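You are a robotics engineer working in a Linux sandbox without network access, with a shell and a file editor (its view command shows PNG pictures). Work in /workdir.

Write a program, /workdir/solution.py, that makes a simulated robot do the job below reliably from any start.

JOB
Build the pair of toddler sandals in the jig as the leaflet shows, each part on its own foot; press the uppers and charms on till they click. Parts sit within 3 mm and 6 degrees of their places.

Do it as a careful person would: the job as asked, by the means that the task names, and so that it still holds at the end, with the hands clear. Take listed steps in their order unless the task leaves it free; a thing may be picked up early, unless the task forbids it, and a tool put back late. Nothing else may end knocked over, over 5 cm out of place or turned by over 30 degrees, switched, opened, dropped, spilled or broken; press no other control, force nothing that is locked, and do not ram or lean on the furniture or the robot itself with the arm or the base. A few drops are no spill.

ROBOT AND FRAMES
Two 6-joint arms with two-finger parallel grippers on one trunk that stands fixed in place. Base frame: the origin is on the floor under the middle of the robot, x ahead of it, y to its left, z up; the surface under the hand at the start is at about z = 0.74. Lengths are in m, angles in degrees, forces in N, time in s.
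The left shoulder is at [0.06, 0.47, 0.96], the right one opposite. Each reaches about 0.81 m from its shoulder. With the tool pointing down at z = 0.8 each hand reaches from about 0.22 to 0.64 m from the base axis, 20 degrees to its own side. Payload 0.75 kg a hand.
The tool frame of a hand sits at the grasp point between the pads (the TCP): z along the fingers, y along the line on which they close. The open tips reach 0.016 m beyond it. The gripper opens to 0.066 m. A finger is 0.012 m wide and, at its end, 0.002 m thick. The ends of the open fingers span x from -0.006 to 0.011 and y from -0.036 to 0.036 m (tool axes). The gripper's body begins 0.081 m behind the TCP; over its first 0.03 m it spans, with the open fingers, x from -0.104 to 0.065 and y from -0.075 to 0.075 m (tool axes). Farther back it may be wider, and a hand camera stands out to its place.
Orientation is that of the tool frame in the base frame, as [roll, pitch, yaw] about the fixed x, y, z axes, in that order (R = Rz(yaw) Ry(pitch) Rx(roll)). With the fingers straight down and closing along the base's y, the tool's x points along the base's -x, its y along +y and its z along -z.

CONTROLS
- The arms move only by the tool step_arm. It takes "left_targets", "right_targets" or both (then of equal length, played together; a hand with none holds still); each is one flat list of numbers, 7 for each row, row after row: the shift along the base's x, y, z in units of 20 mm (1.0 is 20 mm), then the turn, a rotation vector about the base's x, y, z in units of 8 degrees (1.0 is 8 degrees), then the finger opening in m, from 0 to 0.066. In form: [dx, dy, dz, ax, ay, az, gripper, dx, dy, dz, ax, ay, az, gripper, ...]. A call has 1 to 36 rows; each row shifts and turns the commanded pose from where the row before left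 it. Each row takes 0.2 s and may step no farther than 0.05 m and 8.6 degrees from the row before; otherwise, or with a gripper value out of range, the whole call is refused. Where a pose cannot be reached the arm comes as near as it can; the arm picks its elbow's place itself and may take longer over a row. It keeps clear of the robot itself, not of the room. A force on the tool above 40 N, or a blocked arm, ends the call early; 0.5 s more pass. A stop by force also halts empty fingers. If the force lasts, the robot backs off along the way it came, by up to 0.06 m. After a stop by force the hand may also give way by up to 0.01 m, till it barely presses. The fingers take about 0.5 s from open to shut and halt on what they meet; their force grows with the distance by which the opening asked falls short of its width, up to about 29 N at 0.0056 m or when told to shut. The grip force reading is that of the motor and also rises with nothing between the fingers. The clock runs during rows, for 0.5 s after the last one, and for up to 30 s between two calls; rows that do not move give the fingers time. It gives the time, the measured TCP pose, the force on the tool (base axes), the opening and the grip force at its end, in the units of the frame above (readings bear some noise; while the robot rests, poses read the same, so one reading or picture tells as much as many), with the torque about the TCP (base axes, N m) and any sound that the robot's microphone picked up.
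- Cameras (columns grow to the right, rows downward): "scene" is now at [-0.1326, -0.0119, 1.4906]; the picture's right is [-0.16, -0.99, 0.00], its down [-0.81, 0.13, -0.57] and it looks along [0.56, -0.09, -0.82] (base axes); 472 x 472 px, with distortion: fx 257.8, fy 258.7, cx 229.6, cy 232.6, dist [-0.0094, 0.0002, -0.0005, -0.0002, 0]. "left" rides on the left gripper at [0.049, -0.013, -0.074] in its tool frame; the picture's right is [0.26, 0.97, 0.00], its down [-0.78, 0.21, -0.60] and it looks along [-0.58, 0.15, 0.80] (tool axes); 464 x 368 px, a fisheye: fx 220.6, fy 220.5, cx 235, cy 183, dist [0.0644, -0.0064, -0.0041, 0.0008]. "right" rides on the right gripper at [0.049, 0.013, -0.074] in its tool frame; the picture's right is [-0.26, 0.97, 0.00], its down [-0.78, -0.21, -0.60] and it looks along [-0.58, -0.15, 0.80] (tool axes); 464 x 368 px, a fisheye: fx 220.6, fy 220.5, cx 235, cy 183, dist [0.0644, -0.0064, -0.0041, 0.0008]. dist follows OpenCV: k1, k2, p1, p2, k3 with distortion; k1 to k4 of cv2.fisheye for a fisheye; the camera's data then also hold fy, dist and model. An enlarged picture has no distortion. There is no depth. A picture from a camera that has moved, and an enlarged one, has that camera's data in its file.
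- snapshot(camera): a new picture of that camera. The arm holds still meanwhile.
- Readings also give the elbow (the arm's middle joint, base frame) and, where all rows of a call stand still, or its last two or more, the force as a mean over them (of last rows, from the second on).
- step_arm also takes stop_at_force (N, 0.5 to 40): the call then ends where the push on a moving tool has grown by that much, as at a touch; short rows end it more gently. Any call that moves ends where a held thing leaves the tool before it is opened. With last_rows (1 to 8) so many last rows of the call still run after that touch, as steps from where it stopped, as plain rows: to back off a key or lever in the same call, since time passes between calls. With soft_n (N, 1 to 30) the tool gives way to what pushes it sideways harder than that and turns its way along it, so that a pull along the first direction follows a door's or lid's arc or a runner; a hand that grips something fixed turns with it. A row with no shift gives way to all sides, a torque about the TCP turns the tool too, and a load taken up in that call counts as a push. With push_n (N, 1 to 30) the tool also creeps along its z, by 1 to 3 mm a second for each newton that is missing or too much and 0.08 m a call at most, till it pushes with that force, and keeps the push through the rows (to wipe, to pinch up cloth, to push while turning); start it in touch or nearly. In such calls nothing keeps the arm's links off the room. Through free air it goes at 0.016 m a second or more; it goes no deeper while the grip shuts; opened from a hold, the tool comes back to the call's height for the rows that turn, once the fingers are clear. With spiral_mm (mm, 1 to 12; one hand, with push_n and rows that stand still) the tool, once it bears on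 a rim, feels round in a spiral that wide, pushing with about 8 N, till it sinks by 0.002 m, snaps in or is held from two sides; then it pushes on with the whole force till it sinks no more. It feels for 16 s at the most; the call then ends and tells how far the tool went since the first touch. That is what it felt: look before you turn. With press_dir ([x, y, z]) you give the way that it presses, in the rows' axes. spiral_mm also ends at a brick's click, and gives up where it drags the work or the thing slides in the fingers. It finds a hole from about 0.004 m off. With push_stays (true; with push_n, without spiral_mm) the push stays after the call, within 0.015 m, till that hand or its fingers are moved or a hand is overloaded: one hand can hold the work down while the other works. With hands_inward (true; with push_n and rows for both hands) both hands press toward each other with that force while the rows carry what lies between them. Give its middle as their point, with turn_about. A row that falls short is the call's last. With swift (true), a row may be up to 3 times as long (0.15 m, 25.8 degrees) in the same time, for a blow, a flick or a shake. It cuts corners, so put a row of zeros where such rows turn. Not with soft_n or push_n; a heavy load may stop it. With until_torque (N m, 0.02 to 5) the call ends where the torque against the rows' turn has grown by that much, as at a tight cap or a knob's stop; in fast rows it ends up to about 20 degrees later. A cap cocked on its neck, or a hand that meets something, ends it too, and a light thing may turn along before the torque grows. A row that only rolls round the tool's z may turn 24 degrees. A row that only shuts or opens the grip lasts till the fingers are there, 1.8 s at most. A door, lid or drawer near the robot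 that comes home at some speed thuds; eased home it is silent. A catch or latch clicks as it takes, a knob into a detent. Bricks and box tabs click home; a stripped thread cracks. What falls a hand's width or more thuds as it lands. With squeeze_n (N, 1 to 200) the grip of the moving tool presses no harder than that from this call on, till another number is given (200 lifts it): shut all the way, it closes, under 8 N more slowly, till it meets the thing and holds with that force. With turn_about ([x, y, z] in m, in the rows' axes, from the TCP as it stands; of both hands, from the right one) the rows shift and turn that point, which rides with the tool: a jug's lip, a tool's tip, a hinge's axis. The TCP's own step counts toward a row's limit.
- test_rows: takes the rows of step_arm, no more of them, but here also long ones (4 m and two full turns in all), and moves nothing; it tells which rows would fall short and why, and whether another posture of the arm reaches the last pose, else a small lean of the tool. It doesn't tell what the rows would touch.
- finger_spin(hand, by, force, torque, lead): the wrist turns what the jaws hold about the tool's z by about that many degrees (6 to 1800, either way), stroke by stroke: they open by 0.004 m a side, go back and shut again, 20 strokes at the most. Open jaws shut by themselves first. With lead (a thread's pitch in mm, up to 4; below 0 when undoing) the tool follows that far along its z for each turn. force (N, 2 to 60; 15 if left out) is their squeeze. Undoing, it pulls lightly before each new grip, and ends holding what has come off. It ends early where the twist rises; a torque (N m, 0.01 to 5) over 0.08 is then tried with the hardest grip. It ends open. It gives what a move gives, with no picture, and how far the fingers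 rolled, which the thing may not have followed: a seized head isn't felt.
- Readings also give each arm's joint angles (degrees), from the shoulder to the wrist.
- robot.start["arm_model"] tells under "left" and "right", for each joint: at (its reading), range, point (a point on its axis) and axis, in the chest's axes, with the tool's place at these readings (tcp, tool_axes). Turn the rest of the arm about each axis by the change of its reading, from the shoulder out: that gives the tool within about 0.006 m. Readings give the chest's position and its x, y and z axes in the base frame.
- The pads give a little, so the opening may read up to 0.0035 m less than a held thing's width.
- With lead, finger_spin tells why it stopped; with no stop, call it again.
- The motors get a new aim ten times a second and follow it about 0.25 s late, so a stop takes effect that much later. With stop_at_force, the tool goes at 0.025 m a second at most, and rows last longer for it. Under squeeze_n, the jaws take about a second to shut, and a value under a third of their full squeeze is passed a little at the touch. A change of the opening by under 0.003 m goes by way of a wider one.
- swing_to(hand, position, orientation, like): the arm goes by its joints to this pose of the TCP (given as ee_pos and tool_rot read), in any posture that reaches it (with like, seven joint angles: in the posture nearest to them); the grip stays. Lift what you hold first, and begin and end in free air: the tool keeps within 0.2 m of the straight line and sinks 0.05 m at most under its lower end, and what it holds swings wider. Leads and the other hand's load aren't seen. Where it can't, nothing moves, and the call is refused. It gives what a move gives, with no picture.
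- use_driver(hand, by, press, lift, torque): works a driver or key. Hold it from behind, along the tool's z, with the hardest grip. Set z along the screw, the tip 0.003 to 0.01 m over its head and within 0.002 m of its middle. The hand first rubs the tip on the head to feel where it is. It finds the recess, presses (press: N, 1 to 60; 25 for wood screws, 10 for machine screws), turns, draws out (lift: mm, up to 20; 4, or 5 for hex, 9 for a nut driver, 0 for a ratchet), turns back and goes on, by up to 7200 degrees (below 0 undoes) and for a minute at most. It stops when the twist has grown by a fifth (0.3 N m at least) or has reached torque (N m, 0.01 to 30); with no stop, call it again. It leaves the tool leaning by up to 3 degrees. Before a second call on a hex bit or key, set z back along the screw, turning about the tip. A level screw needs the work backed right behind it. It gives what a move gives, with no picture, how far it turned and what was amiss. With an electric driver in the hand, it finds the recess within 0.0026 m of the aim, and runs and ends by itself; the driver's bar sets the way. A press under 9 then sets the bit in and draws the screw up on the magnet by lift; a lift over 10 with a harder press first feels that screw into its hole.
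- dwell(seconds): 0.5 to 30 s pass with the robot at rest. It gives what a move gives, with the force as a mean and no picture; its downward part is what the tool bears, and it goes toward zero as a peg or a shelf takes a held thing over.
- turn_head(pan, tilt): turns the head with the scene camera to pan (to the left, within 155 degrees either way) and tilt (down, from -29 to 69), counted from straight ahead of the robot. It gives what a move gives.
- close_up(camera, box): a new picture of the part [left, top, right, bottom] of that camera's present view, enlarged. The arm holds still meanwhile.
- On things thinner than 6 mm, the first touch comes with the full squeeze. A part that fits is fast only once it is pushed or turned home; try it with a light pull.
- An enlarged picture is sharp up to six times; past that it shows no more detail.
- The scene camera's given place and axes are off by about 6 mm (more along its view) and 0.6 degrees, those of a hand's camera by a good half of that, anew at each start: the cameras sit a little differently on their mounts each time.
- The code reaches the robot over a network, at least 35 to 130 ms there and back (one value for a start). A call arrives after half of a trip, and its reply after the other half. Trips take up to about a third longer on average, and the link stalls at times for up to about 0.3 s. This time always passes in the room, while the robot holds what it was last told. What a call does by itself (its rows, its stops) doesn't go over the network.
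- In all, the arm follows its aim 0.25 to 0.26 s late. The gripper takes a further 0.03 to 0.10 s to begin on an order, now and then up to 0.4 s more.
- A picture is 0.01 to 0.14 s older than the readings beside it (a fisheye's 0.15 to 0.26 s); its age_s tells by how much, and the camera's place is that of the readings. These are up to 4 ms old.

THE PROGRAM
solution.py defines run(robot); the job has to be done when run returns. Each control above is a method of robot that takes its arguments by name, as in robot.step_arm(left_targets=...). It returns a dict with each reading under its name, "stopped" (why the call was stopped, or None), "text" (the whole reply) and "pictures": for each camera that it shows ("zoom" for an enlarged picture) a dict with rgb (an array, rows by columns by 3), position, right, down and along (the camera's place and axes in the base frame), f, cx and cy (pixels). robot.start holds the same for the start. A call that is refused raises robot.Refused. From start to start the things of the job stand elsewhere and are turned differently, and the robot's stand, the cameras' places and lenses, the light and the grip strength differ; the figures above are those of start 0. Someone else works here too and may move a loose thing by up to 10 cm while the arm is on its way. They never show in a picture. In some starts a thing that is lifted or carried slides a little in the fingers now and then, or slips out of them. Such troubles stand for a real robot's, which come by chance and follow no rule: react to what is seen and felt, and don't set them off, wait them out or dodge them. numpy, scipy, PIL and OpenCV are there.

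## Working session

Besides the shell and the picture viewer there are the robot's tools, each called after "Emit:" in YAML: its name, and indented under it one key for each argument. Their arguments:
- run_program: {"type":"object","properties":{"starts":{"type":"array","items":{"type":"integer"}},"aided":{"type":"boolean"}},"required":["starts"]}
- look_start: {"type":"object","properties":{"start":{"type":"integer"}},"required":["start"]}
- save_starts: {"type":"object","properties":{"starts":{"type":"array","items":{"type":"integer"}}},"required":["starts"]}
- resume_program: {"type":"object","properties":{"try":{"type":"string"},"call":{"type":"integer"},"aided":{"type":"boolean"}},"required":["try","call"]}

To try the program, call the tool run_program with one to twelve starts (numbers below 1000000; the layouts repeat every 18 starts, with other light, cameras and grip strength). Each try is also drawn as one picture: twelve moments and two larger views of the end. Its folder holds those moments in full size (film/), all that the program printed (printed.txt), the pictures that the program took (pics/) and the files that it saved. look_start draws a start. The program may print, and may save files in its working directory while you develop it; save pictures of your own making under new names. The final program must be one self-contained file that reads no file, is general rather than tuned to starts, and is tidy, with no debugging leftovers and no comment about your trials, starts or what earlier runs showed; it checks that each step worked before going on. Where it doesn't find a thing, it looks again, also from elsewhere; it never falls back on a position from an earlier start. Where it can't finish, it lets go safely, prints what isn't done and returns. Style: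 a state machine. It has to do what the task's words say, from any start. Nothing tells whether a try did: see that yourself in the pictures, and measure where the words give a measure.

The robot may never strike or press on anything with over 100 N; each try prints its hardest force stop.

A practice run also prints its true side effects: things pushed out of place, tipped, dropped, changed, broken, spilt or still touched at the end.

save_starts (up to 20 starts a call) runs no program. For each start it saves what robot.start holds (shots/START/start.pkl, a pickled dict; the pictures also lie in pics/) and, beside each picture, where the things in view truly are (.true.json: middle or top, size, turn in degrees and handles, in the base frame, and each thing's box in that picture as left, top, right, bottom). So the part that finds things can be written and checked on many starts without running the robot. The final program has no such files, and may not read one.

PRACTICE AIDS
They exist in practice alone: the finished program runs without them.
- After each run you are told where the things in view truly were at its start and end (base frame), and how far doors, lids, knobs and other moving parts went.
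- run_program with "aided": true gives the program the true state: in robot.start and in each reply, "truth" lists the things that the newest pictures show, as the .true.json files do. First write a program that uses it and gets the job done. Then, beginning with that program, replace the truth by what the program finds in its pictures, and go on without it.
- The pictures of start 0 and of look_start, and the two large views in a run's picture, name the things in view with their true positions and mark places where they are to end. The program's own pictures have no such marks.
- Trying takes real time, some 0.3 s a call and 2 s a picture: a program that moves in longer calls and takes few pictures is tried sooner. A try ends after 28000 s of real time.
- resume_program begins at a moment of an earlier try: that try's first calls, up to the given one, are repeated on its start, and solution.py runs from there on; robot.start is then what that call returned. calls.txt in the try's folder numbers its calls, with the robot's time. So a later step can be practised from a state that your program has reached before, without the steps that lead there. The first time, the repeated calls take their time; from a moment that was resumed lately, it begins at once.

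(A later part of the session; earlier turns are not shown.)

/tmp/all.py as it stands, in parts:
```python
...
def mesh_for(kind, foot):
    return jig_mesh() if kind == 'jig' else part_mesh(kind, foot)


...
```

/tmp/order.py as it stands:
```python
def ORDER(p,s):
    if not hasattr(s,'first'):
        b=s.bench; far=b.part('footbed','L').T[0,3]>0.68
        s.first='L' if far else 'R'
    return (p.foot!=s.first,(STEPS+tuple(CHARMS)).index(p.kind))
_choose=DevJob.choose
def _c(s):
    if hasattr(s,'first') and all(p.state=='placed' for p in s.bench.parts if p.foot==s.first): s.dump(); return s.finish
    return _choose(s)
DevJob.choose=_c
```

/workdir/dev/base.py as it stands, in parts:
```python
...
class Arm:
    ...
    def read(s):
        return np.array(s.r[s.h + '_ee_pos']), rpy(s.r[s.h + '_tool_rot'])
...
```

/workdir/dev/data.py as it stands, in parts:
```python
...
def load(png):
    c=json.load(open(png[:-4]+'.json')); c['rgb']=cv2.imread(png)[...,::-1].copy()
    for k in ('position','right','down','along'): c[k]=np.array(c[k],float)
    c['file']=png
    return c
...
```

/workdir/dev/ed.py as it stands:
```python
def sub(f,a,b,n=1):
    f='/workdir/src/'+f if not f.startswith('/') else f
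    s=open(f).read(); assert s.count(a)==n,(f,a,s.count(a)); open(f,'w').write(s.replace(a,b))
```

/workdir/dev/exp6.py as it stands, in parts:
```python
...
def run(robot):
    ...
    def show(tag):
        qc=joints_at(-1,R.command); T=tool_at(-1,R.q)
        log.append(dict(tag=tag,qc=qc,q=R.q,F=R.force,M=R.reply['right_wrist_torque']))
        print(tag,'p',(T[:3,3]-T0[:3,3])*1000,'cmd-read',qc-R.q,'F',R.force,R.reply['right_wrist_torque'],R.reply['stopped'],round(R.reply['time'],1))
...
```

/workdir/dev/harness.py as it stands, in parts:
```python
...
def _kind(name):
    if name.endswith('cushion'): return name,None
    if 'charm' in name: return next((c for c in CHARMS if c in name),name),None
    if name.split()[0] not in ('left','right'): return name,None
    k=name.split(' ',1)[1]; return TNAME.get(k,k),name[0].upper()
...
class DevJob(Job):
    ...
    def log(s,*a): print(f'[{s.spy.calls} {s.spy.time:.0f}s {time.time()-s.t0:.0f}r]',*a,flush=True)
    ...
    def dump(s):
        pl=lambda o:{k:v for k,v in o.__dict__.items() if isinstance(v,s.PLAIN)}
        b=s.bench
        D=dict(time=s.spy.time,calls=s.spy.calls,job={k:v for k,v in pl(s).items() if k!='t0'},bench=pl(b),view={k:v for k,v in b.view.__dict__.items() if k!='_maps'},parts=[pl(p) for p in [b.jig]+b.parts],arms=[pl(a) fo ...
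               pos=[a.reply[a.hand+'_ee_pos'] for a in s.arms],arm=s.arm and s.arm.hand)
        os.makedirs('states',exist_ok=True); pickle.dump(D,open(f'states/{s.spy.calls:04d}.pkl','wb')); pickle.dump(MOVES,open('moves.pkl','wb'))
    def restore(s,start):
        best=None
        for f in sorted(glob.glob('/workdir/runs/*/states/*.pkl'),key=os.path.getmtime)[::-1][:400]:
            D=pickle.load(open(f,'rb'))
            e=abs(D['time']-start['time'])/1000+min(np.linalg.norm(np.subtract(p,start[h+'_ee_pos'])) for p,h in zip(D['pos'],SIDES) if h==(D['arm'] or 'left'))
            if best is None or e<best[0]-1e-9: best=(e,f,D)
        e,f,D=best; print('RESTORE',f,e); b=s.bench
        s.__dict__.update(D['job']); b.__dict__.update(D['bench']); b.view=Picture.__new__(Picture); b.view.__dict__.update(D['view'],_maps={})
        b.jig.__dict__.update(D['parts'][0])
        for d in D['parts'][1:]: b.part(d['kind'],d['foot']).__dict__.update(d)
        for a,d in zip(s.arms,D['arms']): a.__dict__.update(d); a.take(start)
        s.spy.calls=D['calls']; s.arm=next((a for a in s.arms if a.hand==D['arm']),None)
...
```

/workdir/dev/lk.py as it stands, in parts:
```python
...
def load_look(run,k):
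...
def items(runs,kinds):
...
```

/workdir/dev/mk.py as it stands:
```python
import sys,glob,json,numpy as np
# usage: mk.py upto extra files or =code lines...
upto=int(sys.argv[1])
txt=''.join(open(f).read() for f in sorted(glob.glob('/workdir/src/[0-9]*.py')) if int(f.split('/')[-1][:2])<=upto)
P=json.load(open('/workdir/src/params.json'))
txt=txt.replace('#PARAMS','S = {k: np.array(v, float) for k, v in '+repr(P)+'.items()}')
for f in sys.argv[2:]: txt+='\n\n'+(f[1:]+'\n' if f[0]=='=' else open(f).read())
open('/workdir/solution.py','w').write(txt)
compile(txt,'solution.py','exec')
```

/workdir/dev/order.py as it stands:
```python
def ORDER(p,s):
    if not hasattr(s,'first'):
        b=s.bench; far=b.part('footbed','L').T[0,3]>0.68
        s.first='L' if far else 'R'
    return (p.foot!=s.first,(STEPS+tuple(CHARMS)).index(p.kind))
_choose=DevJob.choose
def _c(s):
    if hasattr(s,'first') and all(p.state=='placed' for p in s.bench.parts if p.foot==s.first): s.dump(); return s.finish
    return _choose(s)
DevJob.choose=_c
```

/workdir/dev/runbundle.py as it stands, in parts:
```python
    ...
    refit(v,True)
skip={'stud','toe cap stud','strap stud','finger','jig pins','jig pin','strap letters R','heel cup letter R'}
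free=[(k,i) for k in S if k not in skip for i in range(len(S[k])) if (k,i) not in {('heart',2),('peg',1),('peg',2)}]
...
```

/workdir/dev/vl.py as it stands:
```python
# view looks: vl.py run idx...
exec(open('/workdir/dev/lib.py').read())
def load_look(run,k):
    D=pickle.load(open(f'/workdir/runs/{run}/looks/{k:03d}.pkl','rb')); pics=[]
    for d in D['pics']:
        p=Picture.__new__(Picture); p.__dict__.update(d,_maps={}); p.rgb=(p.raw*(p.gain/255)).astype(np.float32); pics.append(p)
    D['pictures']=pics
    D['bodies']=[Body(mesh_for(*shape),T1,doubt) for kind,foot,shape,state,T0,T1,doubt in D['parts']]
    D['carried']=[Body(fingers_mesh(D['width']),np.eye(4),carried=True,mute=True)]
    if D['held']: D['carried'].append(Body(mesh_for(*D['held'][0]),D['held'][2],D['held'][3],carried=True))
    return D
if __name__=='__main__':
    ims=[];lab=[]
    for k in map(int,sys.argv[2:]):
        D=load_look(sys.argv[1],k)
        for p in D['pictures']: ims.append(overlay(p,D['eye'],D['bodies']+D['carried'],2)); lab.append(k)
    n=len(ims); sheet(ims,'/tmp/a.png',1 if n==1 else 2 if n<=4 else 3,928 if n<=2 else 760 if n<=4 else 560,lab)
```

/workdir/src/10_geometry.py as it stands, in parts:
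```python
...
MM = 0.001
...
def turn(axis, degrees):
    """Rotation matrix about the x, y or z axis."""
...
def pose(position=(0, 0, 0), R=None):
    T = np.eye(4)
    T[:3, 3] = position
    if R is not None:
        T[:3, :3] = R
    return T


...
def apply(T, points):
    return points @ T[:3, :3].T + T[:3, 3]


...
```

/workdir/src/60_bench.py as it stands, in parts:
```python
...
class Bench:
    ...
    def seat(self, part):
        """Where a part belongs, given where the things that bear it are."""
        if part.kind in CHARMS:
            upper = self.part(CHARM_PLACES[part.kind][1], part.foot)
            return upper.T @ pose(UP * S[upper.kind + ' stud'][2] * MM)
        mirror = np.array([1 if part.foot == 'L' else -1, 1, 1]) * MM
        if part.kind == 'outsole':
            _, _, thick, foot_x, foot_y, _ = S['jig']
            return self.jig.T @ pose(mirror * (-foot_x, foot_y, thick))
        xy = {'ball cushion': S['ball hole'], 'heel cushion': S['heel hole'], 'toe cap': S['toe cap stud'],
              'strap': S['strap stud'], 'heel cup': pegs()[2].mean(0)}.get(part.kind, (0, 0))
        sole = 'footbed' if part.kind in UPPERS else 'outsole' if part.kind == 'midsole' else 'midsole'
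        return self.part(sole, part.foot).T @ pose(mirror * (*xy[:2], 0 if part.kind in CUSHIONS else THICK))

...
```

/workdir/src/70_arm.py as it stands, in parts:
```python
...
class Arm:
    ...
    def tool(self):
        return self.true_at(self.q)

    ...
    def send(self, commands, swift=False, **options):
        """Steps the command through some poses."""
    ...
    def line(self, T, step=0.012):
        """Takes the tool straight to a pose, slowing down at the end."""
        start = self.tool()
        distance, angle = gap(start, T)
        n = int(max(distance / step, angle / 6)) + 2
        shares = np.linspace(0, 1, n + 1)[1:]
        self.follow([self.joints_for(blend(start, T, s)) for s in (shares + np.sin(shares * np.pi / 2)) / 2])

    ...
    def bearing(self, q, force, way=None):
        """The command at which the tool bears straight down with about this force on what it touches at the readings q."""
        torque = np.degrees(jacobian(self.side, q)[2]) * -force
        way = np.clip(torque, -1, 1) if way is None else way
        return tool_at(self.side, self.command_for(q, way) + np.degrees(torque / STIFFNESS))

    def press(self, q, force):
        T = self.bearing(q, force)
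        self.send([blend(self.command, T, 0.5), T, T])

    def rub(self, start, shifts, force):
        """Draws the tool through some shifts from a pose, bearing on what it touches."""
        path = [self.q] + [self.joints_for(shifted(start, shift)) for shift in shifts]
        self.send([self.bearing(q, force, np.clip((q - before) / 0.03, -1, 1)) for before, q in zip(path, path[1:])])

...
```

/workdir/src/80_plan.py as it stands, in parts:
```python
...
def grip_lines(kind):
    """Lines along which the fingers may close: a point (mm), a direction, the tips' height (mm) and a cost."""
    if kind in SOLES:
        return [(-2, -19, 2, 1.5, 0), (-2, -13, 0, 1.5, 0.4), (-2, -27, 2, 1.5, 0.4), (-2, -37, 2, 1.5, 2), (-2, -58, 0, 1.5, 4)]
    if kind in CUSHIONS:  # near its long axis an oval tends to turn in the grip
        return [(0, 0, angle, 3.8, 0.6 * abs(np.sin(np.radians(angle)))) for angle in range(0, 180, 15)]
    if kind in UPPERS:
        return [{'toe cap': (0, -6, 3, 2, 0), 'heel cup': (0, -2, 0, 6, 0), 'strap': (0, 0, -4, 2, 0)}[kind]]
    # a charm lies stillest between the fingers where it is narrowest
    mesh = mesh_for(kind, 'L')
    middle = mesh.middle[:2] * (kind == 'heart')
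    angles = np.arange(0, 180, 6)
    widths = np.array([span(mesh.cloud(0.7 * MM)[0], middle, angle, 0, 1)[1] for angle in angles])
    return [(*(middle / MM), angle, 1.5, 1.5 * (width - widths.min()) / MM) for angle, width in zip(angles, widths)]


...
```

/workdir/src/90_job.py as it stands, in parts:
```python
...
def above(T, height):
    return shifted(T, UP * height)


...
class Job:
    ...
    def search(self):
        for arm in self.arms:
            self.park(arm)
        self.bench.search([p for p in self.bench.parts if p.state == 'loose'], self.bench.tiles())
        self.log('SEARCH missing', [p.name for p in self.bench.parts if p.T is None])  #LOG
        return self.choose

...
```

```bash
cd /workdir; cat > /tmp/t.py <<'E'
exec(open('/workdir/dev/lk.py').read().split("if __name__")[0])
exec(open('/workdir/dev/harness.py').read().split('class Spy')[0])
def tf(D,kind,foot,m):
    tr=D['truth']; tr=tr.get('things',tr) if isinstance(tr,dict) else tr
    c=[t for t in tr if _kind(t['name'])[0]==kind and _kind(t['name'])[1] in (None,foot)]
    return min(c,key=lambda t:np.linalg.norm(np.array(t['centre'])-m)) if c else None
for run,ks in (('020_start7',(107,108,109,110)),('020_start2',(119,120,121,122)),('020_start4',(110,111,112,113)),('020_start5',(104,105,106,107)),('019_start3',(66,67,68,71,72,73))):
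    for k in ks:
        D=load_look(run,k); out=[]
        for (kind,foot,shape,state,T0,T1,dd) in D['parts']:
            if kind in('toe cap','outsole','footbed','strap','flower','heart') and state=='placed' and foot==('R' if '019' in run else 'L'):
                m=apply(T1,mesh_for(*shape).middle); t=tf(D,kind,foot,m)
                if t: out.append(f"{kind[:4]} {(np.array(t['centre'])-m)/MM}")
        if D['held']:
            m=apply(D['eye']@D['held'][2],mesh_for(*D['held'][0]).middle); t=tf(D,D['held'][0][0],'L',m)
            if t: out.append(f"HELD {(np.array(t['centre'])-m)/MM}")
            cap=tf(D,'toe cap','L' if '020' in run else 'R',m)
            if t and cap: out.append(f"\n     charm-cap {turn('z',-cap['yaw'])@(np.array(t['centre'])-cap['centre'])/MM} tilt {cap['tilt']} {cap['size']}")
        print(run,k,' '.join(out))
D=load_look('019_start3',73); tr=D['truth']; tr=tr.get('things',tr) if isinstance(tr,dict) else tr
for t in tr: print(t['name'],t['centre'],t['yaw'],t['tilt'],t['size'])
for k in ('toe cap','strap','heel cup'): m=mesh_for(k,'L'); print(k,m.low/MM,m.high/MM,m.middle/MM)
E
python3 /tmp/t.py
```

```text
020_start7 107 outs [-0.3   7.46 -0.2 ] foot [-1.18  7.    0.15] toe  [-0.06  7.19  0.17] stra [-0.08  6.75  0.68] HELD [-0.78  6.29  0.  ] 
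     charm-cap [-0.91 -5.02 80.  ] tilt 0 [0.062, 0.04, 0.034]
020_start7 108 outs [-0.3   7.46 -0.2 ] foot [-1.2   7.04  0.15] toe  [-0.13  7.16  0.16] stra [-0.67  6.61  0.68] HELD [-1.3   6.62  1.58] 
     charm-cap [ 0.1 -6.  27. ] tilt 0 [0.062, 0.04, 0.034]
020_start7 109 outs [-0.3   8.46 -0.2 ] foot [-1.11  7.58  0.15] toe  [ 2.88  9.15 60.16] stra [-0.32  7.34  0.68] HELD [-1.18  6.22  2.25] 
     charm-cap [ 1. -9. 17.] tilt 0 [0.062, 0.04, 0.034]
020_start7 110 outs [-0.3   8.46 -0.2 ] foot [-1.2   8.06  0.15] toe  [ 2.06  9.18 12.16] stra [-0.56  6.85  0.68] HELD [-1.    5.95  2.12] 
     charm-cap [ 1.16 -8.98 17.  ] tilt 0 [0.062, 0.04, 0.034]
020_start2 119 outs [-1.05 -2.29 -0.2 ] foot [-0.78 -2.37  0.15] toe  [-0.43 -2.57  0.15] stra [-0.53 -2.62  0.67] HELD [-1.7  -2.9  -2.16] 
     charm-cap [-3. -7. 81.] tilt 0 [0.062, 0.04, 0.034]
020_start2 120 outs [-1.05 -2.29 -0.2 ] foot [-1.07 -2.52  0.15] toe  [-0.31 -2.52  0.15] stra [-0.64 -2.91  0.67] HELD [-0.95 -3.01 -2.26] 
     charm-cap [-2. -7. 27.] tilt 0 [0.062, 0.04, 0.034]
020_start2 121 outs [-1.05 -1.29 -0.2 ] foot [-1.89 -2.01  0.14] toe  [ 2.68 -0.73 58.15] stra [-0.45 -1.98  0.67] HELD [-1.32 -1.72 -2.9 ] 
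     charm-cap [-0. -9. 17.] tilt 1 [0.062, 0.04, 0.034]
020_start2 122 outs [-1.05 -1.29 -0.2 ] foot [-1.89 -1.99  0.14] toe  [ 2.49 -0.75  8.15] stra [-0.52 -2.15  0.67] HELD [-0.8  -2.07 -2.96] 
     charm-cap [-0. -9. 17.] tilt 1 [0.062, 0.04, 0.034]
020_start4 110 outs [-8.8   6.26 -0.2 ] foot [-7.74  6.32  0.16] toe  [-7.56  6.74  0.18] stra [-7.58  5.67  0.69] HELD [-8.35  5.6  -0.18] 
     charm-cap [-0. -7. 80.] tilt 0 [0.062, 0.04, 0.034]
020_start4 111 outs [-8.8   6.26 -0.2 ] foot [-7.74  6.33  0.16] toe  [-7.63  6.42  0.17] stra [-7.92  5.52  0.69] HELD [-8.09  5.85  0.6 ] 
     charm-cap [ 1. -8. 25.] tilt 0 [0.062, 0.04, 0.034]
020_start4 112 outs [-8.8   6.26 -0.2 ] foot [-7.73  6.4   0.16] toe  [-4.74  6.41 63.17] stra [-7.64  5.86  0.69] HELD [-8.5   5.84  0.26] 
     charm-cap [ 1.16 -8.98 17.  ] tilt 0 [0.062, 0.04, 0.034]
020_start4 113 outs [-8.8   6.26 -0.2 ] foot [-7.73  6.37  0.16] toe  [-6.    7.15  7.17] stra [-7.83  5.47  0.69] HELD [-8.42  5.37  0.4 ] 
     charm-cap [ 1. -9. 17.] tilt 0 [0.062, 0.04, 0.034]
020_start5 104 outs [ 3.21  4.69 -0.19] foot [3.29 5.04 0.15] toe  [3.45 5.77 0.16] stra [3.08 3.98 0.68] HELD [ 2.15  5.3  -0.15] 
     charm-cap [-1. -5. 78.] tilt 0 [0.062, 0.04, 0.034]
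020_start5 105 outs [ 3.21  4.69 -0.19] foot [3.17 5.02 0.15] toe  [3.33 5.37 0.16] stra [2.92 3.88 0.68] HELD [ 2.26  4.71 -0.43] 
     charm-cap [-1. -5. 24.] tilt 0 [0.062, 0.04, 0.034]
020_start5 106 outs [ 3.21  5.69 -0.19] foot [3.2  4.61 0.15] toe  [ 7.28  6.33 59.16] stra [3.04 4.74 0.68] HELD [ 2.21  5.22 -0.28] 
     charm-cap [ 1. -9. 17.] tilt 0 [0.062, 0.04, 0.034]
020_start5 107 outs [ 3.21  5.69 -0.19] foot [3.2  4.62 0.15] toe  [7.77 8.55 7.16] stra [2.78 4.55 0.68] HELD [ 2.42  5.17 -0.3 ] 
     charm-cap [ 0.84 -9.02 17.  ] tilt 1 [0.062, 0.04, 0.034]
019_start3 66 foot [-0.38  2.33  0.14] toe  [0.66 2.31 0.2 ] stra [0.41 1.95 0.7 ] HELD [0.27 3.14 1.42] 
     charm-cap [ 0.9  -6.02 75.  ] tilt 0 [0.062, 0.04, 0.034]
019_start3 67 foot [-0.47  2.29  0.14] toe  [0.47 2.41 0.2 ] stra [0.58 1.89 0.7 ] HELD [0.02 2.33 1.98] 
     charm-cap [-0.09 -5.   24.  ] tilt 0 [0.062, 0.04, 0.034]
019_start3 68 foot [0.49 2.42 0.14] toe  [0.11 2.92 0.2 ] stra [1.05 1.82 0.7 ] flow [0.56 2.35 2.58]
019_start3 71 outs [ 0.75  1.8  -0.18] foot [0.32 2.17 0.14] toe  [0.05 2.54 0.2 ] stra [0.79 1.58 0.7 ] flow [0.33 2.09 1.2 ]
019_start3 72 outs [ 0.75  1.8  -0.18] foot [0.22 2.54 0.14] toe  [0.05 2.5  0.2 ] stra [0.77 2.37 0.7 ] flow [0.29 2.31 1.2 ]
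019_start3 73 outs [ 0.75  1.8  -0.18] foot [0.12 2.58 0.14] toe  [0.21 2.5  0.2 ] stra [0.72 2.64 0.7 ] flow [0.41 2.42 1.2 ]
left outsole [0.526, 0.121, 0.755] -96.0 0 [0.063, 0.159, 0.03]
left midsole [0.535, -0.332, 0.744] -88.0 0 [0.063, 0.159, 0.008]
left footbed [0.568, 0.361, 0.744] 176.0 0 [0.063, 0.159, 0.008]
heel cushion [0.345, -0.022, 0.744] 101.0 0 [0.022, 0.026, 0.008]
right outsole [0.511, -0.117, 0.765] -90.0 0 [0.063, 0.159, 0.03]
right midsole [0.511, -0.116, 0.762] -90.0 0 [0.063, 0.159, 0.008]
right footbed [0.51, -0.117, 0.77] -90.0 0 [0.063, 0.159, 0.008]
ball cushion [0.308, 0.114, 0.744] -113.0 0 [0.027, 0.029, 0.008]
left toe cap [0.342, -0.444, 0.757] -167.0 0 [0.062, 0.04, 0.034]
clover charm [0.36, -0.09, 0.744] -134.0 0 [0.019, 0.019, 0.008]
left instep strap [0.328, 0.451, 0.762] 125.0 0 [0.062, 0.024, 0.045]
star charm [0.288, -0.043, 0.744] -147.0 0 [0.022, 0.021, 0.008]
left heel cup [0.39, -0.274, 0.76] 179.0 0 [0.051, 0.052, 0.04]
right toe cap [0.57, -0.116, 0.791] -90.0 0 [0.062, 0.04, 0.034]
flower charm [0.562, -0.116, 0.808] -89.0 0 [0.022, 0.019, 0.008]
right instep strap [0.517, -0.117, 0.797] -90.0 0 [0.062, 0.024, 0.045]
toe cap [-31.69 -14.66   0.  ] [29.86 26.57 34.  ] [-0.91  5.95 17.  ]
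strap [-30.87 -13.79   0.  ] [30.81 12.96 45.  ] [-0.03 -0.41 22.5 ]
heel cup [-26.73 -29.89   0.  ] [24.11 22.72 40.62] [-1.31 -3.58 20.31]
```

```bash
cd /workdir; cat > dev/st.py <<'E'
import sys,re,glob,numpy as np
# per-part insertion summary
rows={}
for run in sys.argv[1:]:
  for f in sorted(glob.glob(f'/workdir/runs/{run}*/log.txt')):
    part=None; ev=[]
    for l in open(f):
        m=re.search(r'CHOOSE (\w+) ([\w ]+?) (\[|None)',l)
        if m: part=(m[2],m[1][0])
        m=re.search(r'\] (probed|wiggled|lowered|press \d+) \[([^\]]*)\]',l)
        if m: v=np.array(m[2].split(),float); ev.append(f"{m[1][0]}{m[1][6:] if m[1].startswith('press') else ''}({v[0]:.1f},{v[1]:.1f},{v[2]:.1f})")
        if 'heard' in l and 'TEXT' in l: ev.append(l.split('heard:')[1].strip().upper())
        if 'REPLAN' in l: ev.append('REPLAN')
        if 'STOP' in l: ev.append('SLIP' if 'left the tool' in l else 'FORCE')
        m=re.search(r'INSPECT .* placed \[([^\]]*)\] ([\d.]+)',l)
        if m:
            v=np.array(m[1].split(),float); rows.setdefault(part[0],[]).append(f"{f.split('/')[-2][4:]:8s}{part[1]} "+' '.join(ev)[:230]+' => '+' '.join(f'{x:.1f}' for x in v)+f' s{m[2]}'); ev=[]
for k,v in rows.items():
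    print(k); print('\n'.join('  '+x for x in v))
E
python3 dev/st.py 020
```

```text
outsole
  start2  l p(-1.1,-0.1,-7.0) l(-0.5,-0.0,1.4) => -0.4 0.8 -0.2 -0.1 -0.0 0.1 s0.92
  start2  r REPLAN p(0.1,0.1,-4.7) l(0.9,0.0,4.4) => -0.2 0.5 -0.1 0.3 -0.3 0.7 s0.96
  start4  l p(0.2,-0.3,-5.5) l(1.0,1.3,2.1) => -0.6 -0.8 -0.4 0.2 -0.2 0.2 s0.94
  start4  r p(0.4,0.0,-4.8) l(0.7,0.1,3.6) => -0.1 0.7 -0.0 -0.1 0.2 0.8 s0.97
  start5  l p(0.0,0.2,-5.0) l(0.5,0.4,2.5) => -0.6 2.8 2.9 2.0 -0.4 0.5 s0.95
  start5  r p(1.0,0.4,-4.5) l(0.9,-0.1,3.5) => 0.3 0.2 -1.1 -0.1 -0.8 0.2 s0.98
  start7  l p(-0.1,-0.1,-6.7) l(-0.3,0.3,0.8) => -0.4 0.7 0.0 -0.2 0.0 -0.0 s0.96
  start7  r p(-0.0,-0.1,-5.1) l(0.1,-0.1,3.6) => -0.2 0.1 -0.4 0.4 -0.3 0.7 s0.97
midsole
  start2  l p(0.1,-0.0,-7.6) l(0.1,-0.0,0.7) => 0.2 0.2 1.5 -0.1 -0.3 -0.0 s0.96
  start2  r REPLAN REPLAN p(0.8,0.4,-1.0) w(-2.3,-0.2,-5.1) p(-0.8,-0.3,-6.4) l(-0.8,0.1,0.1) => -0.7 0.3 1.5 -0.2 -0.1 -0.1 s0.98
  start4  l p(-0.6,0.0,-7.2) l(-1.1,-0.8,1.0) => 0.9 -1.2 1.1 -0.2 -0.1 0.1 s0.96
  start4  r REPLAN p(0.0,0.1,-5.9) l(0.6,0.6,1.0) => -0.1 -0.7 1.7 -0.2 0.0 -0.1 s0.98
  start5  l p(1.8,0.5,1.3) w(-3.5,-1.3,-2.3) p(-2.9,-0.7,-6.5) l(-2.9,-0.9,0.8) => 0.8 -1.4 0.5 -0.3 0.1 -0.2 s0.96
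  start5  r REPLAN p(1.1,0.4,-0.1) w(-2.5,0.5,-4.4) p(-1.2,0.9,-6.5) l(-0.5,0.2,0.5) => -0.2 0.7 1.3 -0.1 0.1 -0.0 s0.98
  start7  l REPLAN p(-0.5,0.3,-2.1) w(-2.6,-1.8,-7.8) p(-0.6,-0.4,-5.6) l(-0.6,-0.0,1.2) => 0.1 0.4 1.4 -0.2 0.2 -0.4 s0.97
  start7  r p(0.6,1.6,-0.5) w(-2.9,0.1,-5.1) p(-0.8,0.6,-6.3) l(0.0,0.4,1.4) => -0.9 0.8 1.1 -0.3 -0.2 0.3 s0.98
ball cushion
  start2  l w(-1.5,-0.6,-3.9) p(-0.2,-0.3,-3.5) l(0.3,0.0,-0.0) => -0.4 0.7 0.3 -0.1 0.6 -0.2 s0.89
  start2  r w(-1.7,-1.1,-3.2) p(-0.4,0.2,-3.5) l(-0.3,0.1,-0.7) => 0.5 -0.8 0.4 0.3 0.1 1.5 s0.79
  start4  l w(-0.2,-0.9,-3.3) p(0.6,-0.7,-3.5) l(0.2,-0.7,-0.4) => -1.0 0.3 1.2 -0.7 1.1 0.3 s0.95
  start4  r w(-1.2,-1.6,-3.9) p(0.7,-0.2,-3.4) l(0.6,0.2,-0.8) => -0.3 0.7 1.0 1.2 -1.2 -3.0 s0.87
  start5  l w(-0.8,-0.7,-3.4) p(-0.5,-0.5,-3.5) l(-0.4,-0.5,-1.0) => -0.5 -0.8 0.3 0.3 -0.3 0.4 s1.0
  start5  r w(-1.1,0.2,-2.8) p(-0.2,0.5,-3.0) l(-0.3,0.2,-0.3) => -0.4 0.8 1.1 -0.3 0.7 -2.4 s0.97
  start7  l w(-1.1,-1.6,-3.1) p(-0.2,-1.1,-3.7) l(0.1,0.1,-0.6) => 0.7 -0.3 1.2 0.3 -0.0 2.6 s0.45
  start7  r w(-1.2,-1.5,-3.2) p(-0.2,-1.7,-3.6) l(-0.1,-1.5,-0.8) => 1.3 -0.5 1.3 -1.1 -3.2 1.4 s0.99
heel cushion
  start2  l w(-0.6,-0.2,-4.3) p(0.2,0.1,-4.0) l(0.5,-0.4,-1.3) => -0.0 0.8 0.1 -0.8 -0.2 -1.6 s0.56
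  start2  r w(0.0,-1.7,-0.4) p(1.7,-0.4,-0.3) w(0.4,0.3,-0.7) p(0.8,0.5,-0.7) w(1.1,-1.1,0.0) p(2.0,-1.2,-0.5) w(1.8,-1.6,-0.5) p(2.5,-0.6,-0.6) w(0.6,-1.5,0.4) p(2.5,-0.5,-0.6) w(2.3,-0.4,-0.4) p(2.4,-0.3,-0.5) w(1.5,-2.5,0.3) p(2.2,-2.3,-0. => 0.9 -0.2 0.1 0.2 0.8 -0.2 s0.45
  start4  l w(-0.5,-1.1,-2.5) p(0.9,0.4,-2.3) l(0.5,0.1,0.5) => -0.5 -0.1 0.9 -0.1 -1.0 -2.7 s0.66
  start4  r w(-1.0,-0.7,-3.0) p(0.2,0.6,-3.4) l(0.2,-0.4,-0.1) => -0.7 1.2 -0.1 -0.9 -0.5 -5.2 s0.84
  start5  l w(-1.4,-0.7,-3.7) p(-0.3,-0.3,-4.0) l(0.2,1.0,-1.3) => -0.1 0.7 1.0 -0.3 0.4 0.2 s0.99
  start5  r w(-0.8,-0.9,-4.0) p(-0.1,0.4,-4.2) l(-0.4,0.6,-0.1) => 0.7 -0.4 0.6 -0.3 1.6 -1.0 s0.98
  start7  l REPLAN SLIP w(-0.5,-0.9,-3.7) p(-0.2,0.2,-3.5) l(0.8,-0.2,-1.1) => 0.5 -0.8 0.5 1.1 0.8 -0.3 s0.87
  start7  r w(0.1,-0.1,-2.4) p(-0.1,-0.1,-3.4) l(-0.2,-0.1,0.0) => -0.3 -0.1 -0.1 -0.2 -1.7 -2.3 s0.99
footbed
  start2  l p(1.8,1.8,-1.1) w(-2.3,-0.9,-8.5) p(-1.4,-0.5,-7.6) l(-1.5,0.1,-0.5) => -0.3 -0.3 -0.2 -0.3 0.1 -0.1 s0.97
  start2  r p(1.6,1.0,-0.0) w(-2.1,-0.2,-5.8) p(-2.5,-0.2,-9.7) l(-0.7,0.0,0.3) => -0.3 0.7 1.4 0.1 -0.2 -0.0 s0.96
  start4  l p(0.6,0.2,-1.2) w(0.4,2.0,-6.0) p(0.7,0.2,-6.8) l(0.7,0.7,1.9) => -0.7 0.2 0.7 -0.1 -0.1 0.5 s0.98
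  start4  r p(0.3,0.7,-4.5) l(0.2,0.3,2.4) => -0.1 -1.4 0.7 0.1 -0.2 -0.2 s0.97
  start5  l REPLAN p(2.0,2.7,0.6) w(-2.3,-1.5,-5.5) p(-1.7,-0.8,-5.6) l(-1.9,0.2,1.2) => 0.1 -0.4 0.8 0.2 0.3 -0.2 s0.96
  start5  r p(0.5,-0.1,-1.8) w(-1.1,-0.6,-4.8) p(0.3,0.0,-6.3) l(-0.2,0.0,1.3) => 0.6 -0.0 0.6 0.1 -0.3 -0.2 s0.97
  start7  l p(-0.5,0.6,-1.0) w(-1.2,-0.2,-5.6) p(-0.7,0.3,-5.3) l(-0.8,0.1,1.3) => -0.7 0.2 1.1 -0.3 0.3 -0.1 s0.96
  start7  r p(1.0,0.3,0.7) w(-1.1,-1.0,-3.4) p(-0.8,-0.9,-7.9) l(-0.3,-1.1,1.4) => -0.0 0.1 0.4 -0.3 -0.3 0.3 s0.95
toe cap
  start2  l p(1.5,0.9,0.3) SNAP w(-2.1,-1.0,-5.7) p(-1.2,-0.9,-5.7) => 2.5 -0.9 1.5 -0.5 -0.6 -0.3 s0.92
  start2  r p(1.1,0.7,-1.1) w(-1.6,-0.9,-5.7) p(-0.6,-0.3,-5.9) SNAP p5(-1.1,-0.6,-0.3) => -0.5 -0.0 0.4 0.1 1.1 -0.6 s0.93
  start4  l p(0.5,0.3,-4.2) SNAP p5(1.0,-0.0,1.2) => 1.1 0.6 1.8 0.1 -0.0 -0.1 s0.89
  start4  r p(0.7,0.9,-4.4) SNAP p5(0.9,1.2,1.4) => -0.7 0.2 0.7 -0.7 0.8 0.1 s0.85
  start5  l p(1.0,1.4,-0.4) SNAP w(-1.8,-0.5,-5.6) p(-0.9,-0.2,-5.7) => 1.1 0.2 1.6 0.4 -0.2 0.4 s0.93
  start5  r p(2.3,1.2,-0.6) w(-1.5,-0.1,-4.0) SNAP p(-1.2,-0.1,-6.1) => -0.2 0.1 0.7 0.5 0.2 -0.1 s0.94
  start7  l p(1.9,1.8,0.7) w(-0.3,-1.0,-4.1) p(0.2,-0.8,-4.5) SNAP p5(-0.5,-1.5,1.6) => 1.9 -0.2 1.6 0.6 -0.1 -0.3 s0.94
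  start7  r p(0.5,0.4,-1.5) w(0.2,-0.2,-4.4) p(0.3,-0.6,-4.5) SNAP p5(-0.2,-0.8,0.9) => 0.9 0.4 0.9 0.7 0.1 -0.8 s0.94
heel cup
  start2  l p(1.5,0.5,-1.0) w(-1.1,-1.8,-6.0) SNAP p(-1.3,-1.4,-6.9) => 1.0 -0.3 -0.3 -0.1 -0.2 -0.1 s0.64
  start2  r p(-0.0,1.0,-2.6) SNAP w(-1.6,0.7,-6.0) p(0.1,1.1,-5.6) => -1.0 0.6 0.5 0.3 0.3 0.5 s0.69
  start4  l p(1.2,0.6,-5.4) SNAP p5(1.5,0.3,0.3) => 0.6 0.4 0.1 -0.0 -0.1 0.4 s0.59
  start4  r p(0.3,0.7,-4.0) SNAP p5(0.3,0.3,1.3) => -1.4 0.1 1.8 0.0 -0.2 1.2 s0.67
  start5  l p(2.4,1.8,0.2) SNAP w(0.1,0.1,-5.5) p(0.3,0.1,-5.7) => 1.0 -0.3 0.3 0.1 0.1 -0.2 s0.69
  start5  r p(-0.3,0.2,-5.3) SNAP p5(-0.4,0.2,0.5) => -0.5 -0.6 1.5 0.3 -0.3 0.6 s0.7
  start7  l p(1.9,1.8,0.8) w(-0.7,-0.6,-4.1) p(0.1,0.4,-1.9) SNAP w(-0.3,-0.4,-5.3) p(0.0,-0.2,-5.0) => 0.5 -0.0 0.5 0.6 0.5 -0.1 s0.72
  start7  r p(0.2,0.1,-4.9) SNAP p5(-0.2,-0.5,0.8) => -0.7 -0.6 1.7 -0.1 -0.5 0.5 s0.62
strap
  start2  l p(1.1,0.5,-1.4) w(-2.0,-0.9,-6.1) p(-0.5,0.2,-5.0) p5(-1.0,0.1,0.4) SNAP p10(-1.6,-0.3,-0.1) => 0.2 -0.1 1.6 -0.3 -0.5 0.3 s0.83
  start2  r p(1.4,0.8,-2.1) w(-1.3,0.1,-5.1) p(0.4,-0.4,-4.8) SNAP p5(-0.4,-0.5,0.7) => 0.3 0.6 1.4 -0.3 -0.1 -0.2 s0.82
  start4  l p(2.0,0.2,-1.6) w(2.6,-1.0,-4.1) SNAP p(2.6,-0.6,-4.2) => 0.6 0.7 1.5 -1.1 -0.5 -0.2 s0.78
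  start4  r p(1.4,1.0,-3.6) SNAP p5(1.4,1.1,1.7) => 0.2 0.1 1.4 -0.3 -0.5 0.2 s0.79
  start5  l p(0.3,0.4,-4.8) SNAP p5(-0.3,-0.2,0.8) => 0.4 0.3 0.8 -0.7 -0.1 -0.1 s0.9
  start5  r p(0.3,0.8,-3.8) p5(-0.4,0.6,0.8) p10(-0.3,0.4,0.3) SNAP => -0.4 0.3 1.1 -0.4 0.5 -0.1 s0.87
  start7  l SNAP p(-0.2,-0.7,-5.6) => 0.2 0.2 1.0 -0.7 -0.2 0.1 s0.87
  start7  r p(1.3,0.7,-2.4) SNAP w(-1.3,-0.5,-5.2) p(0.3,0.1,-5.4) => -0.1 0.5 0.8 -0.5 -0.2 -0.1 s0.85
```

```bash
cd /workdir; python3 - <<'E'
import json
P=json.load(open('src/params.json'))
P['toe cap stud']=[0.8,50.75,30.0]
for i in (0,4,8): P['strap'][i]+=0.6
for f in 'LR':
    for i in (1,6): P['strap letters '+f][i]+=0.6
P['strap stud']=[0.0,5.76,40.0]
json.dump(P,open('src/params.json','w'))
exec(open('dev/ed.py').read())
sub('80_plan.py',"'toe cap': (0, -6, 3, 2, 0)","'toe cap': (0, -3.6, 3, 2, 0)")
sub('/workdir/dev/harness.py',"        for a,d in zip(s.arms,D['arms']): a.__dict__","""        if int(f.split('/')[3][:3])<=20:
            for p in b.parts:
                if p.T is not None and p.kind=='toe cap': p.T=p.T@pose(np.array([-0.3*(1 if p.foot=='L' else -1),-2.4,0])*MM)
        for a,d in zip(s.arms,D['arms']): a.__dict__""")
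E
cat > dev/exp10.py <<'E'
exec(open('/workdir/dev/order.py').read())
def _press(s):
    arm,target=s.arm,s.target()
    def rep(tag): s.log(tag,(arm.tool()-target)[:3,3]/MM,arm.force,arm.reply[arm.hand+'_wrist_torque'],arm.reply.get('heard'))
    for f in (3,5,8,12):
        if not arm.snapped: arm.press(arm.q,f); rep(f'press {f}')
    q=arm.q; home=arm.tool()
    for rnd in range(2):
        for f in (8,5,3,1,0,-2,-4,-6,-9,-12,-16):
            arm.send([arm.bearing(q,f)]*2); rep(f'ease {f}')
            if not arm.snapped: break
        for f in (6,12):
            if not arm.snapped: arm.send([arm.bearing(q,f)]*2); rep(f'again {f}')
        for h in (1.5,3,4.5,6):
            if arm.snapped: break
            arm.line(above(home,h*MM),step=0.003); rep(f'lifted {h}')
            arm.line(home,step=0.003); rep('down')
            for f in (6,12):
                if not arm.snapped: arm.press(arm.q,f); rep(f'again {f}')
        if not arm.snapped: break
    return s.release
DevJob.press=_press
E
python3 dev/mk.py 99 dev/harness.py dev/exp10.py
```

```text
(no output)
```

Emit:
resume_program:
  try: "015_start3"
  call: 339
  aided: true

```text
start 3: the program ran to its end; ended at 976 s after 220 calls; force stops 0; side effects: none; picture: runs/021_start3/film.png
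truly, at the start (base frame, m): left outsole middle [0.526, 0.121, 0.755], turned -96.0 degrees; left midsole middle [0.535, -0.332, 0.744], turned -88.0 degrees; left footbed middle [0.568, 0.361, 0.744], turned 176.0 degrees; heel cushion middle [0.345, -0.022, 0.744], turned 101.0 degrees; ball cushion middle [0.351, 0.039, 0.744], turned -179.0 degrees; right outsole middle [0.608, -0.463, 0.755], turned -67.0 degrees; right midsole middle [0.522, 0.228, 0.744], turned -93.0 degrees; right footbed middle [0.533, -0.249, 0.744], turned -91.0 degrees; heel cushion middle [0.304, -0.111, 0.744], turned -126.0 degrees; ball cushion middle [0.308, 0.114, 0.744], turned -113.0 degrees; left toe cap middle [0.342, -0.444, 0.757], turned -167.0 degrees; clover charm middle [0.36, -0.09, 0.744], turned -134.0 degrees; left instep strap middle [0.328, 0.451, 0.762], turned 125.0 degrees; star charm middle [0.288, -0.043, 0.744], turned -147.0 degrees; left heel cup middle [0.39, -0.274, 0.76], turned 179.0 degrees; right toe cap middle [0.38, 0.22, 0.757], turned -94.0 degrees
truly, at the end (base frame, m): left outsole middle [0.526, 0.121, 0.755], turned -96.0 degrees; left midsole middle [0.535, -0.332, 0.744], turned -88.0 degrees; left footbed middle [0.568, 0.361, 0.744], turned 176.0 degrees; heel cushion middle [0.345, -0.022, 0.744], turned 101.0 degrees; right outsole middle [0.538, -0.112, 0.77], turned -85.0 degrees; right midsole middle [0.538, -0.111, 0.767], turned -85.0 degrees; right footbed middle [0.537, -0.112, 0.775], turned -85.0 degrees; ball cushion middle [0.308, 0.114, 0.744], turned -113.0 degrees; left toe cap middle [0.342, -0.444, 0.757], turned -167.0 degrees; clover charm middle [0.36, -0.09, 0.744], turned -134.0 degrees; left instep strap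 middle [0.328, 0.451, 0.762], turned 125.0 degrees; star charm middle [0.288, -0.043, 0.744], turned -147.0 degrees; left heel cup middle [0.39, -0.274, 0.76], turned 179.0 degrees; right toe cap middle [0.596, -0.107, 0.799], turned -84.0 degrees; flower charm middle [0.586, -0.108, 0.815], turned -86.0 degrees; right instep strap middle [0.542, -0.113, 0.802], turned -85.0 degrees
not done: left outsole, left midsole, left ball cushion, left heel cushion, left footbed, left toe cap, left heel cup, left strap, left clover, left star
```

```bash
cd /workdir; grep -v -E "settle|look#|held|focus" runs/021_start3/log.txt | cut -c1-150 | head -120
```

```text
RESTORE /workdir/runs/019_start3/states/0339.pkl 0.00022360679774996055
[339 488s 2r] CHOOSE right flower [('left', 22, 0.2, [0.32, 0.33], 20), ('left', 22, 0.2, [0.28, 0.03], 20), ('right', 30, 0.2, [0.28, 0.03], 20), ('r
[343 497s 13r] examine right flower {'right flower': np.float64(1.03)} [-0.21  0.11 -0.   -0.   -0.   -0.03]
[348 505s 22r] at grasp [-0.28  0.36 -1.33  0.06 -0.13 -0.34] [-2.6  1.4  2.5]
[349 506s 24r] gripped 0.0189 0.0199 31.0
[355 518s 43r] set down [ 0.21 -0.87  0.28] [ 2.2 -3.8 -0.3]
[359 522s 51r] INSPECT right flower loose [ 0.15 -1.28 -0.    0.   -0.    0.25] 0.87 False
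[359 522s 52r] CHOOSE right flower [('right', 30, 0.2, [0.28, 0.03], 20), ('right', 30, 0.2, [0.56, -0.12], 20)]
[371 546s 80r] at grasp [ 0.45  2.1  -0.68 -0.37  0.08 -0.01] [0.8 1.1 0.8]
[372 547s 82r] gripped 0.0186 0.0199 31.0
[384 574s 132r] probed [-0.5  -0.49 -6.54] [-0.7 -0.7 -0.5] False
NEW KEYS {'heard': 'snap'}
   [385] TEXT heard: snap
[385 575s 137r] press 3 [ 0.01 -0.09 -2.64] [-0.5 -0.3  4.3] [-0.01, -0.03, -0.01] snap
[386 576s 141r] ease 8 [ 0.11  0.01 -2.83] [-2.  -1.5  9.5] [0.07, 0.01, -0.02] None
[387 577s 144r] ease 5 [ 0.21  0.01 -2.84] [ 0.4  0.8 10.4] [0.01, 0.13, 0.08] None
[388 578s 147r] ease 3 [ 0.11  0.01 -2.74] [-1.  -0.4  6.7] [0.03, 0.0, -0.04] None
[389 579s 151r] ease 1 [ 0.11  0.01 -2.74] [3.3 1.6 3.7] [-0.05, 0.08, 0.05] None
[390 580s 155r] ease 0 [ 0.01  0.01 -2.64] [-2.1 -1.4  0. ] [0.0, -0.06, -0.02] None
[391 581s 158r] ease -2 [ 0.11  0.01 -2.53] [ 2.   0.7 -4. ] [0.03, 0.04, 0.0] None
[392 582s 163r] ease -4 [-0.59  0.32 -0.74] [-0.8 -0.1 -3.8] [-0.04, 0.08, 0.04] None
[393 583s 167r] ease -6 [-0.29  1.33  0.16] [ 0.1  0.7 -4.5] [-0.04, 0.07, 0.07] None
[394 584s 172r] ease -9 [3.53 3.23 7.98] [-0.4 -0.1 -3.8] [-0.04, -0.04, 0.1] None
[395 585s 175r] ease -12 [ 6.65  5.94 16.9 ] [ 5.5  3.  -4. ] [-0.04, -0.01, 0.05] None
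[396 586s 179r] ease -16 [ 6.95  7.04 20.69] [ 0.2 -0.5 -3.6] [-0.05, -0.02, -0.04] None
[397 587s 183r] ease 8 [0.71 1.12 2.67] [ 0.9  1.  13.6] [-0.02, -0.01, 0.0] None
[398 588s 186r] ease 5 [0.7  1.11 2.66] [-1.7 -0.8 11.5] [0.08, -0.01, 0.05] None
[399 589s 190r] ease 3 [0.61 1.12 2.76] [-4.4 -2.3  8.1] [0.07, -0.16, -0.05] None
[400 590s 193r] ease 1 [0.71 1.22 2.76] [-1.8 -1.3  6.2] [0.03, -0.13, -0.01] None
[401 591s 197r] ease 0 [0.71 1.12 2.86] [ 0.5 -0.4  2.6] [-0.01, 0.05, 0.01] None
[402 592s 200r] ease -2 [0.71 1.22 2.96] [ 0.6  1.2 -2.9] [-0.01, -0.03, -0.02] None
[403 592s 204r] ease -4 [2.42 1.12 3.78] [ 2.1  0.8 -3.4] [0.04, 0.04, 0.06] None
[404 594s 208r] ease -6 [2.72 1.82 5.88] [ 2.5  1.4 -3.2] [-0.08, -0.03, 0.03] None
[405 594s 212r] ease -9 [ 5.23  3.92 12.19] [ 4.   2.6 -2.6] [-0.05, -0.07, -0.02] None
[406 595s 215r] ease -12 [ 5.33  4.33 14.99] [-0.8 -0.7 -3.6] [0.0, -0.13, 0.01] None
[407 596s 219r] ease -16 [ 7.34  7.44 23.69] [ 2.9  1.8 -3.3] [-0.08, -0.01, 0.05] None
[411 600s 233r] INSPECT right flower placed [0. 0. 0. 0. 0. 0.] 0.04 True
[411 600s 233r] CHOOSE right heart [('right', 30, 0.2, [0.45, -0.43], 18), ('right', 30, 0.3, [0.52, -0.12], 18)]
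[414 608s 243r] examine right heart {'right heart': np.float64(1.19)} [ 1.42  0.23  0.   -0.    0.   -0.16]
[420 617s 254r] at grasp [ 0.56 -0.33  0.06  0.17 -0.03 -0.08] [-3.4  0.1 -0.1]
[421 618s 255r] gripped 0.0173 0.0181 30.8
[430 638s 306r] probed [2.04 3.4  1.78] [-3.5 -2.8  7. ] False
[431 645s 343r] wiggled [0.34 1.21 1.45] [-1.6 -0.2  4. ] False
[432 648s 354r] probed [1.74 4.4  2.08] [-0.6 -0.3  4.7] False
[433 655s 389r] wiggled [0.14 1.71 1.56] [-1.8 -0.6  2.3] False
[434 657s 399r] probed [1.04 4.3  1.78] [-3.9 -2.   6.4] False
[444 680s 464r] probed [1.1  3.01 1.62] [-3.3 -1.7  7.3] False
[445 687s 499r] wiggled [-2.08  1.82  0.38] [-1.9  0.1  3. ] False
[446 690s 509r] probed [-0.98  4.09  0.7 ] [-2.9 -1.   5. ] False
[447 697s 540r] wiggled [-0.97  2.3   0.38] [-4.  -1.7  5.5] False
[448 699s 549r] probed [-0.28  4.4   0.51] [-3.4 -0.5  4.9] False
[461 727s 622r] probed [1.01 2.47 0.72] [-3.1 -1.1  3.5] False
[462 735s 653r] wiggled [-0.69  0.28  0.3 ] [-0.6  1.   2. ] False
[463 737s 661r] probed [0.31 1.76 0.12] [-2.5 -1.   3.5] False
[464 744s 692r] wiggled [0.41 0.37 0.31] [-0.8 -0.8  1.6] False
[465 746s 702r] probed [1.22 2.44 0.32] [-2.8 -1.   4. ] False
[477 772s 768r] probed [ 0.99  1.32 -0.07] [-0.5 -0.7  4.1] False
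[478 780s 799r] wiggled [-0.9  0.   0.2] [0.4 0.4 1.2] False
[479 782s 808r] probed [1.19 1.22 0.04] [-1.6 -1.2  4.8] False
[480 790s 838r] wiggled [-2.79  0.01 -2.12] [-1.7  0.7  1.6] False
[481 791s 846r] probed [-0.89  1.98 -1.29] [ 0.  -0.1  2.9] False
[494 820s 907r] probed [1.55 2.01 0.02] [-0.7  0.3  3.4] False
[495 827s 937r] wiggled [ 0.44 -0.07  0.31] [-0.6  0.1  2.4] False
[496 830s 943r] probed [ 1.74  1.42 -0.07] [-3.3 -1.2  3.3] False
[497 837s 968r] wiggled [ 0.44  0.13 -0.09] [-2.8 -1.   3.8] False
[498 839s 974r] probed [2.14 2.02 0.43] [-0.8 -0.6  2.2] False
[511 866s 1037r] probed [1.87 2.07 0.04] [-0.9  0.5  3. ] False
[512 874s 1062r] wiggled [0.56 0.58 0.33] [1.  0.8 1.8] False
[513 876s 1069r] probed [ 1.96  1.76 -0.16] [-0.6 -0.4  3.9] False
[514 884s 1102r] wiggled [ 0.28  1.88 -0.08] [-0.7  0.4  3. ] False
[515 886s 1113r] probed [ 2.47  2.55 -0.06] [-0.5  0.7  3.3] False
[527 913s 1185r] probed [ 1.21  1.21 -0.02] [-2.7 -2.2  2.1] False
[528 920s 1221r] wiggled [ 0.52 -0.38 -0.53] [-0.7  0.9  4.9] False
[529 922s 1229r] probed [ 1.41  1.32 -0.71] [-0.6  0.   3. ] False
[530 930s 1264r] wiggled [-1.39 -2.58 -5.82] [-2.9 -1.7  1.1] False
[531 931s 1270r] probed [-0.28 -0.69 -4.62] [-2.6 -2.2  0.5] False
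[532 932s 1275r] press 3 [-0.88 -1.5  -0.53] [0.1 0.5 6.1] [-0.05, -0.04, -0.01] None
[533 934s 1281r] press 5 [-0.88 -1.73 -0.74] [-0.8 -0.3  9.9] [0.01, -0.08, 0.06] None
[534 935s 1286r] press 8 [-0.78 -1.65 -0.74] [-0.9 -0.9 13. ] [-0.03, -0.14, -0.07] None
[535 936s 1291r] press 12 [-0.79 -1.85 -0.94] [-2.8 -0.5 16.1] [0.11, -0.35, -0.01] None
[536 937s 1295r] ease 8 [-0.68 -1.88 -0.95] [-1.4 -0.6 13.7] [-0.01, -0.17, 0.05] None
[537 938s 1298r] again 6 [-0.79 -1.87 -0.95] [-2.1 -1.8 10.8] [0.03, -0.26, -0.02] None
[538 939s 1302r] again 12 [-0.79 -1.96 -1.04] [-0.7  0.  14.2] [0.06, -0.29, -0.01] None
[539 941s 1308r] lifted 1.5 [-0.68 -1.77 -0.15] [1.7 1.2 0.3] [0.01, -0.04, 0.01] None
[540 942s 1313r] down [-0.28 -1.48 -0.25] [ 0.4 -0.2  0.5] [-0.05, 0.09, 0.01] None
[541 944s 1317r] again 6 [-0.48 -1.6  -0.86] [-1.2  0.1 10.5] [-0.01, -0.15, 0.03] None
[542 945s 1322r] again 12 [-0.47 -1.72 -0.97] [-1.2 -1.2 15.4] [0.09, -0.34, -0.05] None
[543 947s 1327r] lifted 3 [-0.08 -1.98  1.15] [ 2.4  1.  -0.6] [-0.01, 0.05, 0.04] None
[544 948s 1332r] down [-0.18 -2.17 -0.25] [-2.4 -1.4  0.1] [0.01, 0.04, -0.01] None
[545 950s 1337r] again 6 [-0.28 -2.29 -0.66] [0.4 1.4 7.5] [-0.03, -0.12, -0.02] None
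[546 951s 1342r] again 12 [-0.28 -2.51 -1.16] [-2.5 -2.  16.5] [0.07, -0.3, 0.0] None
[547 953s 1347r] lifted 4.5 [ 0.11 -2.67  3.24] [ 3.   1.8 -1.2] [0.01, -0.04, 0.0] None
[548 955s 1350r] down [-0.48 -1.77  0.25] [ 0.2 -0.5 -0.4] [0.02, -0.03, -0.04] None
[549 956s 1353r] again 6 [-1.27 -1.99 -0.96] [-0.2 -0.2  8.7] [-0.03, -0.05, -0.02] None
[550 957s 1357r] again 12 [-1.17 -2.22 -1.27] [-1.4 -0.2 14.4] [0.1, -0.3, -0.03] None
[551 959s 1362r] lifted 6 [-0.08 -3.17  3.24] [ 1.   1.7 -1.2] [0.03, -0.02, 0.01] None
[552 961s 1365r] down [ 0.01 -2.98  0.05] [ 0.  -0.6 -0.5] [0.0, 0.01, 0.02] None
[553 962s 1367r] again 6 [-0.28 -3.69 -1.25] [ 1.2 -0.8  7.1] [-0.04, -0.05, 0.0] None
[554 964s 1372r] again 12 [-0.18 -4.11 -1.66] [ 0.2 -0.1 13.7] [0.08, -0.27, 0.0] None
[558 967s 1390r] INSPECT right heart placed [0. 0. 0. 0. 0. 0.] 0.31 False
not done: left outsole, left midsole, left ball cushion, left heel cushion, left footbed, left toe cap, left heel cup, left strap, left clover, left s
```

```bash
cd /workdir; cat > dev/exp10.py <<'E'
def ORDER(p,s): return (p.state!='placed',p.kind!='heart',p.kind!='flower')
def _press(s):
    arm,target=s.arm,s.target()
    def rep(tag): s.log(tag,(arm.tool()-target)[:3,3]/MM,arm.force,arm.reply[arm.hand+'_wrist_torque'],arm.reply.get('heard'))
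    for f in (3,6,10,14):
        if not arm.snapped: arm.press(arm.q,f); rep(f'press {f}')
    if not arm.snapped: return None
    q=arm.q; home=arm.tool()
    if s.part.kind=='heart':
        for f in (10,0,16,0,22,0):
            if arm.snapped: arm.press(arm.q,f); rep(f'then {f}')
    for d in (1,2,3,4,5,7):
        if arm.snapped: arm.rub(home,[np.array([-d*MM,0,0])]*3,4); rep(f'side {d}')
    arm.rub(home,[np.zeros(3)]*3,4); rep('back')
    for f in (8,0,14):
        if not arm.snapped: arm.press(arm.q,f); rep(f'again {f}')
    for h in (2,4,6.5):
        if arm.snapped: break
        arm.line(above(home,h*MM),step=0.003); rep(f'lifted {h}')
        arm.line(home,step=0.003); rep('down')
        for f in (6,12):
            if not arm.snapped: arm.press(arm.q,f); rep(f'again {f}')
    return s.release
DevJob.press=_press
DevJob.back_off=lambda s:None
STOP_AFTER=('flower','R')
E
python3 dev/mk.py 99 dev/harness.py dev/exp10.py
```

```text
(no output)
```

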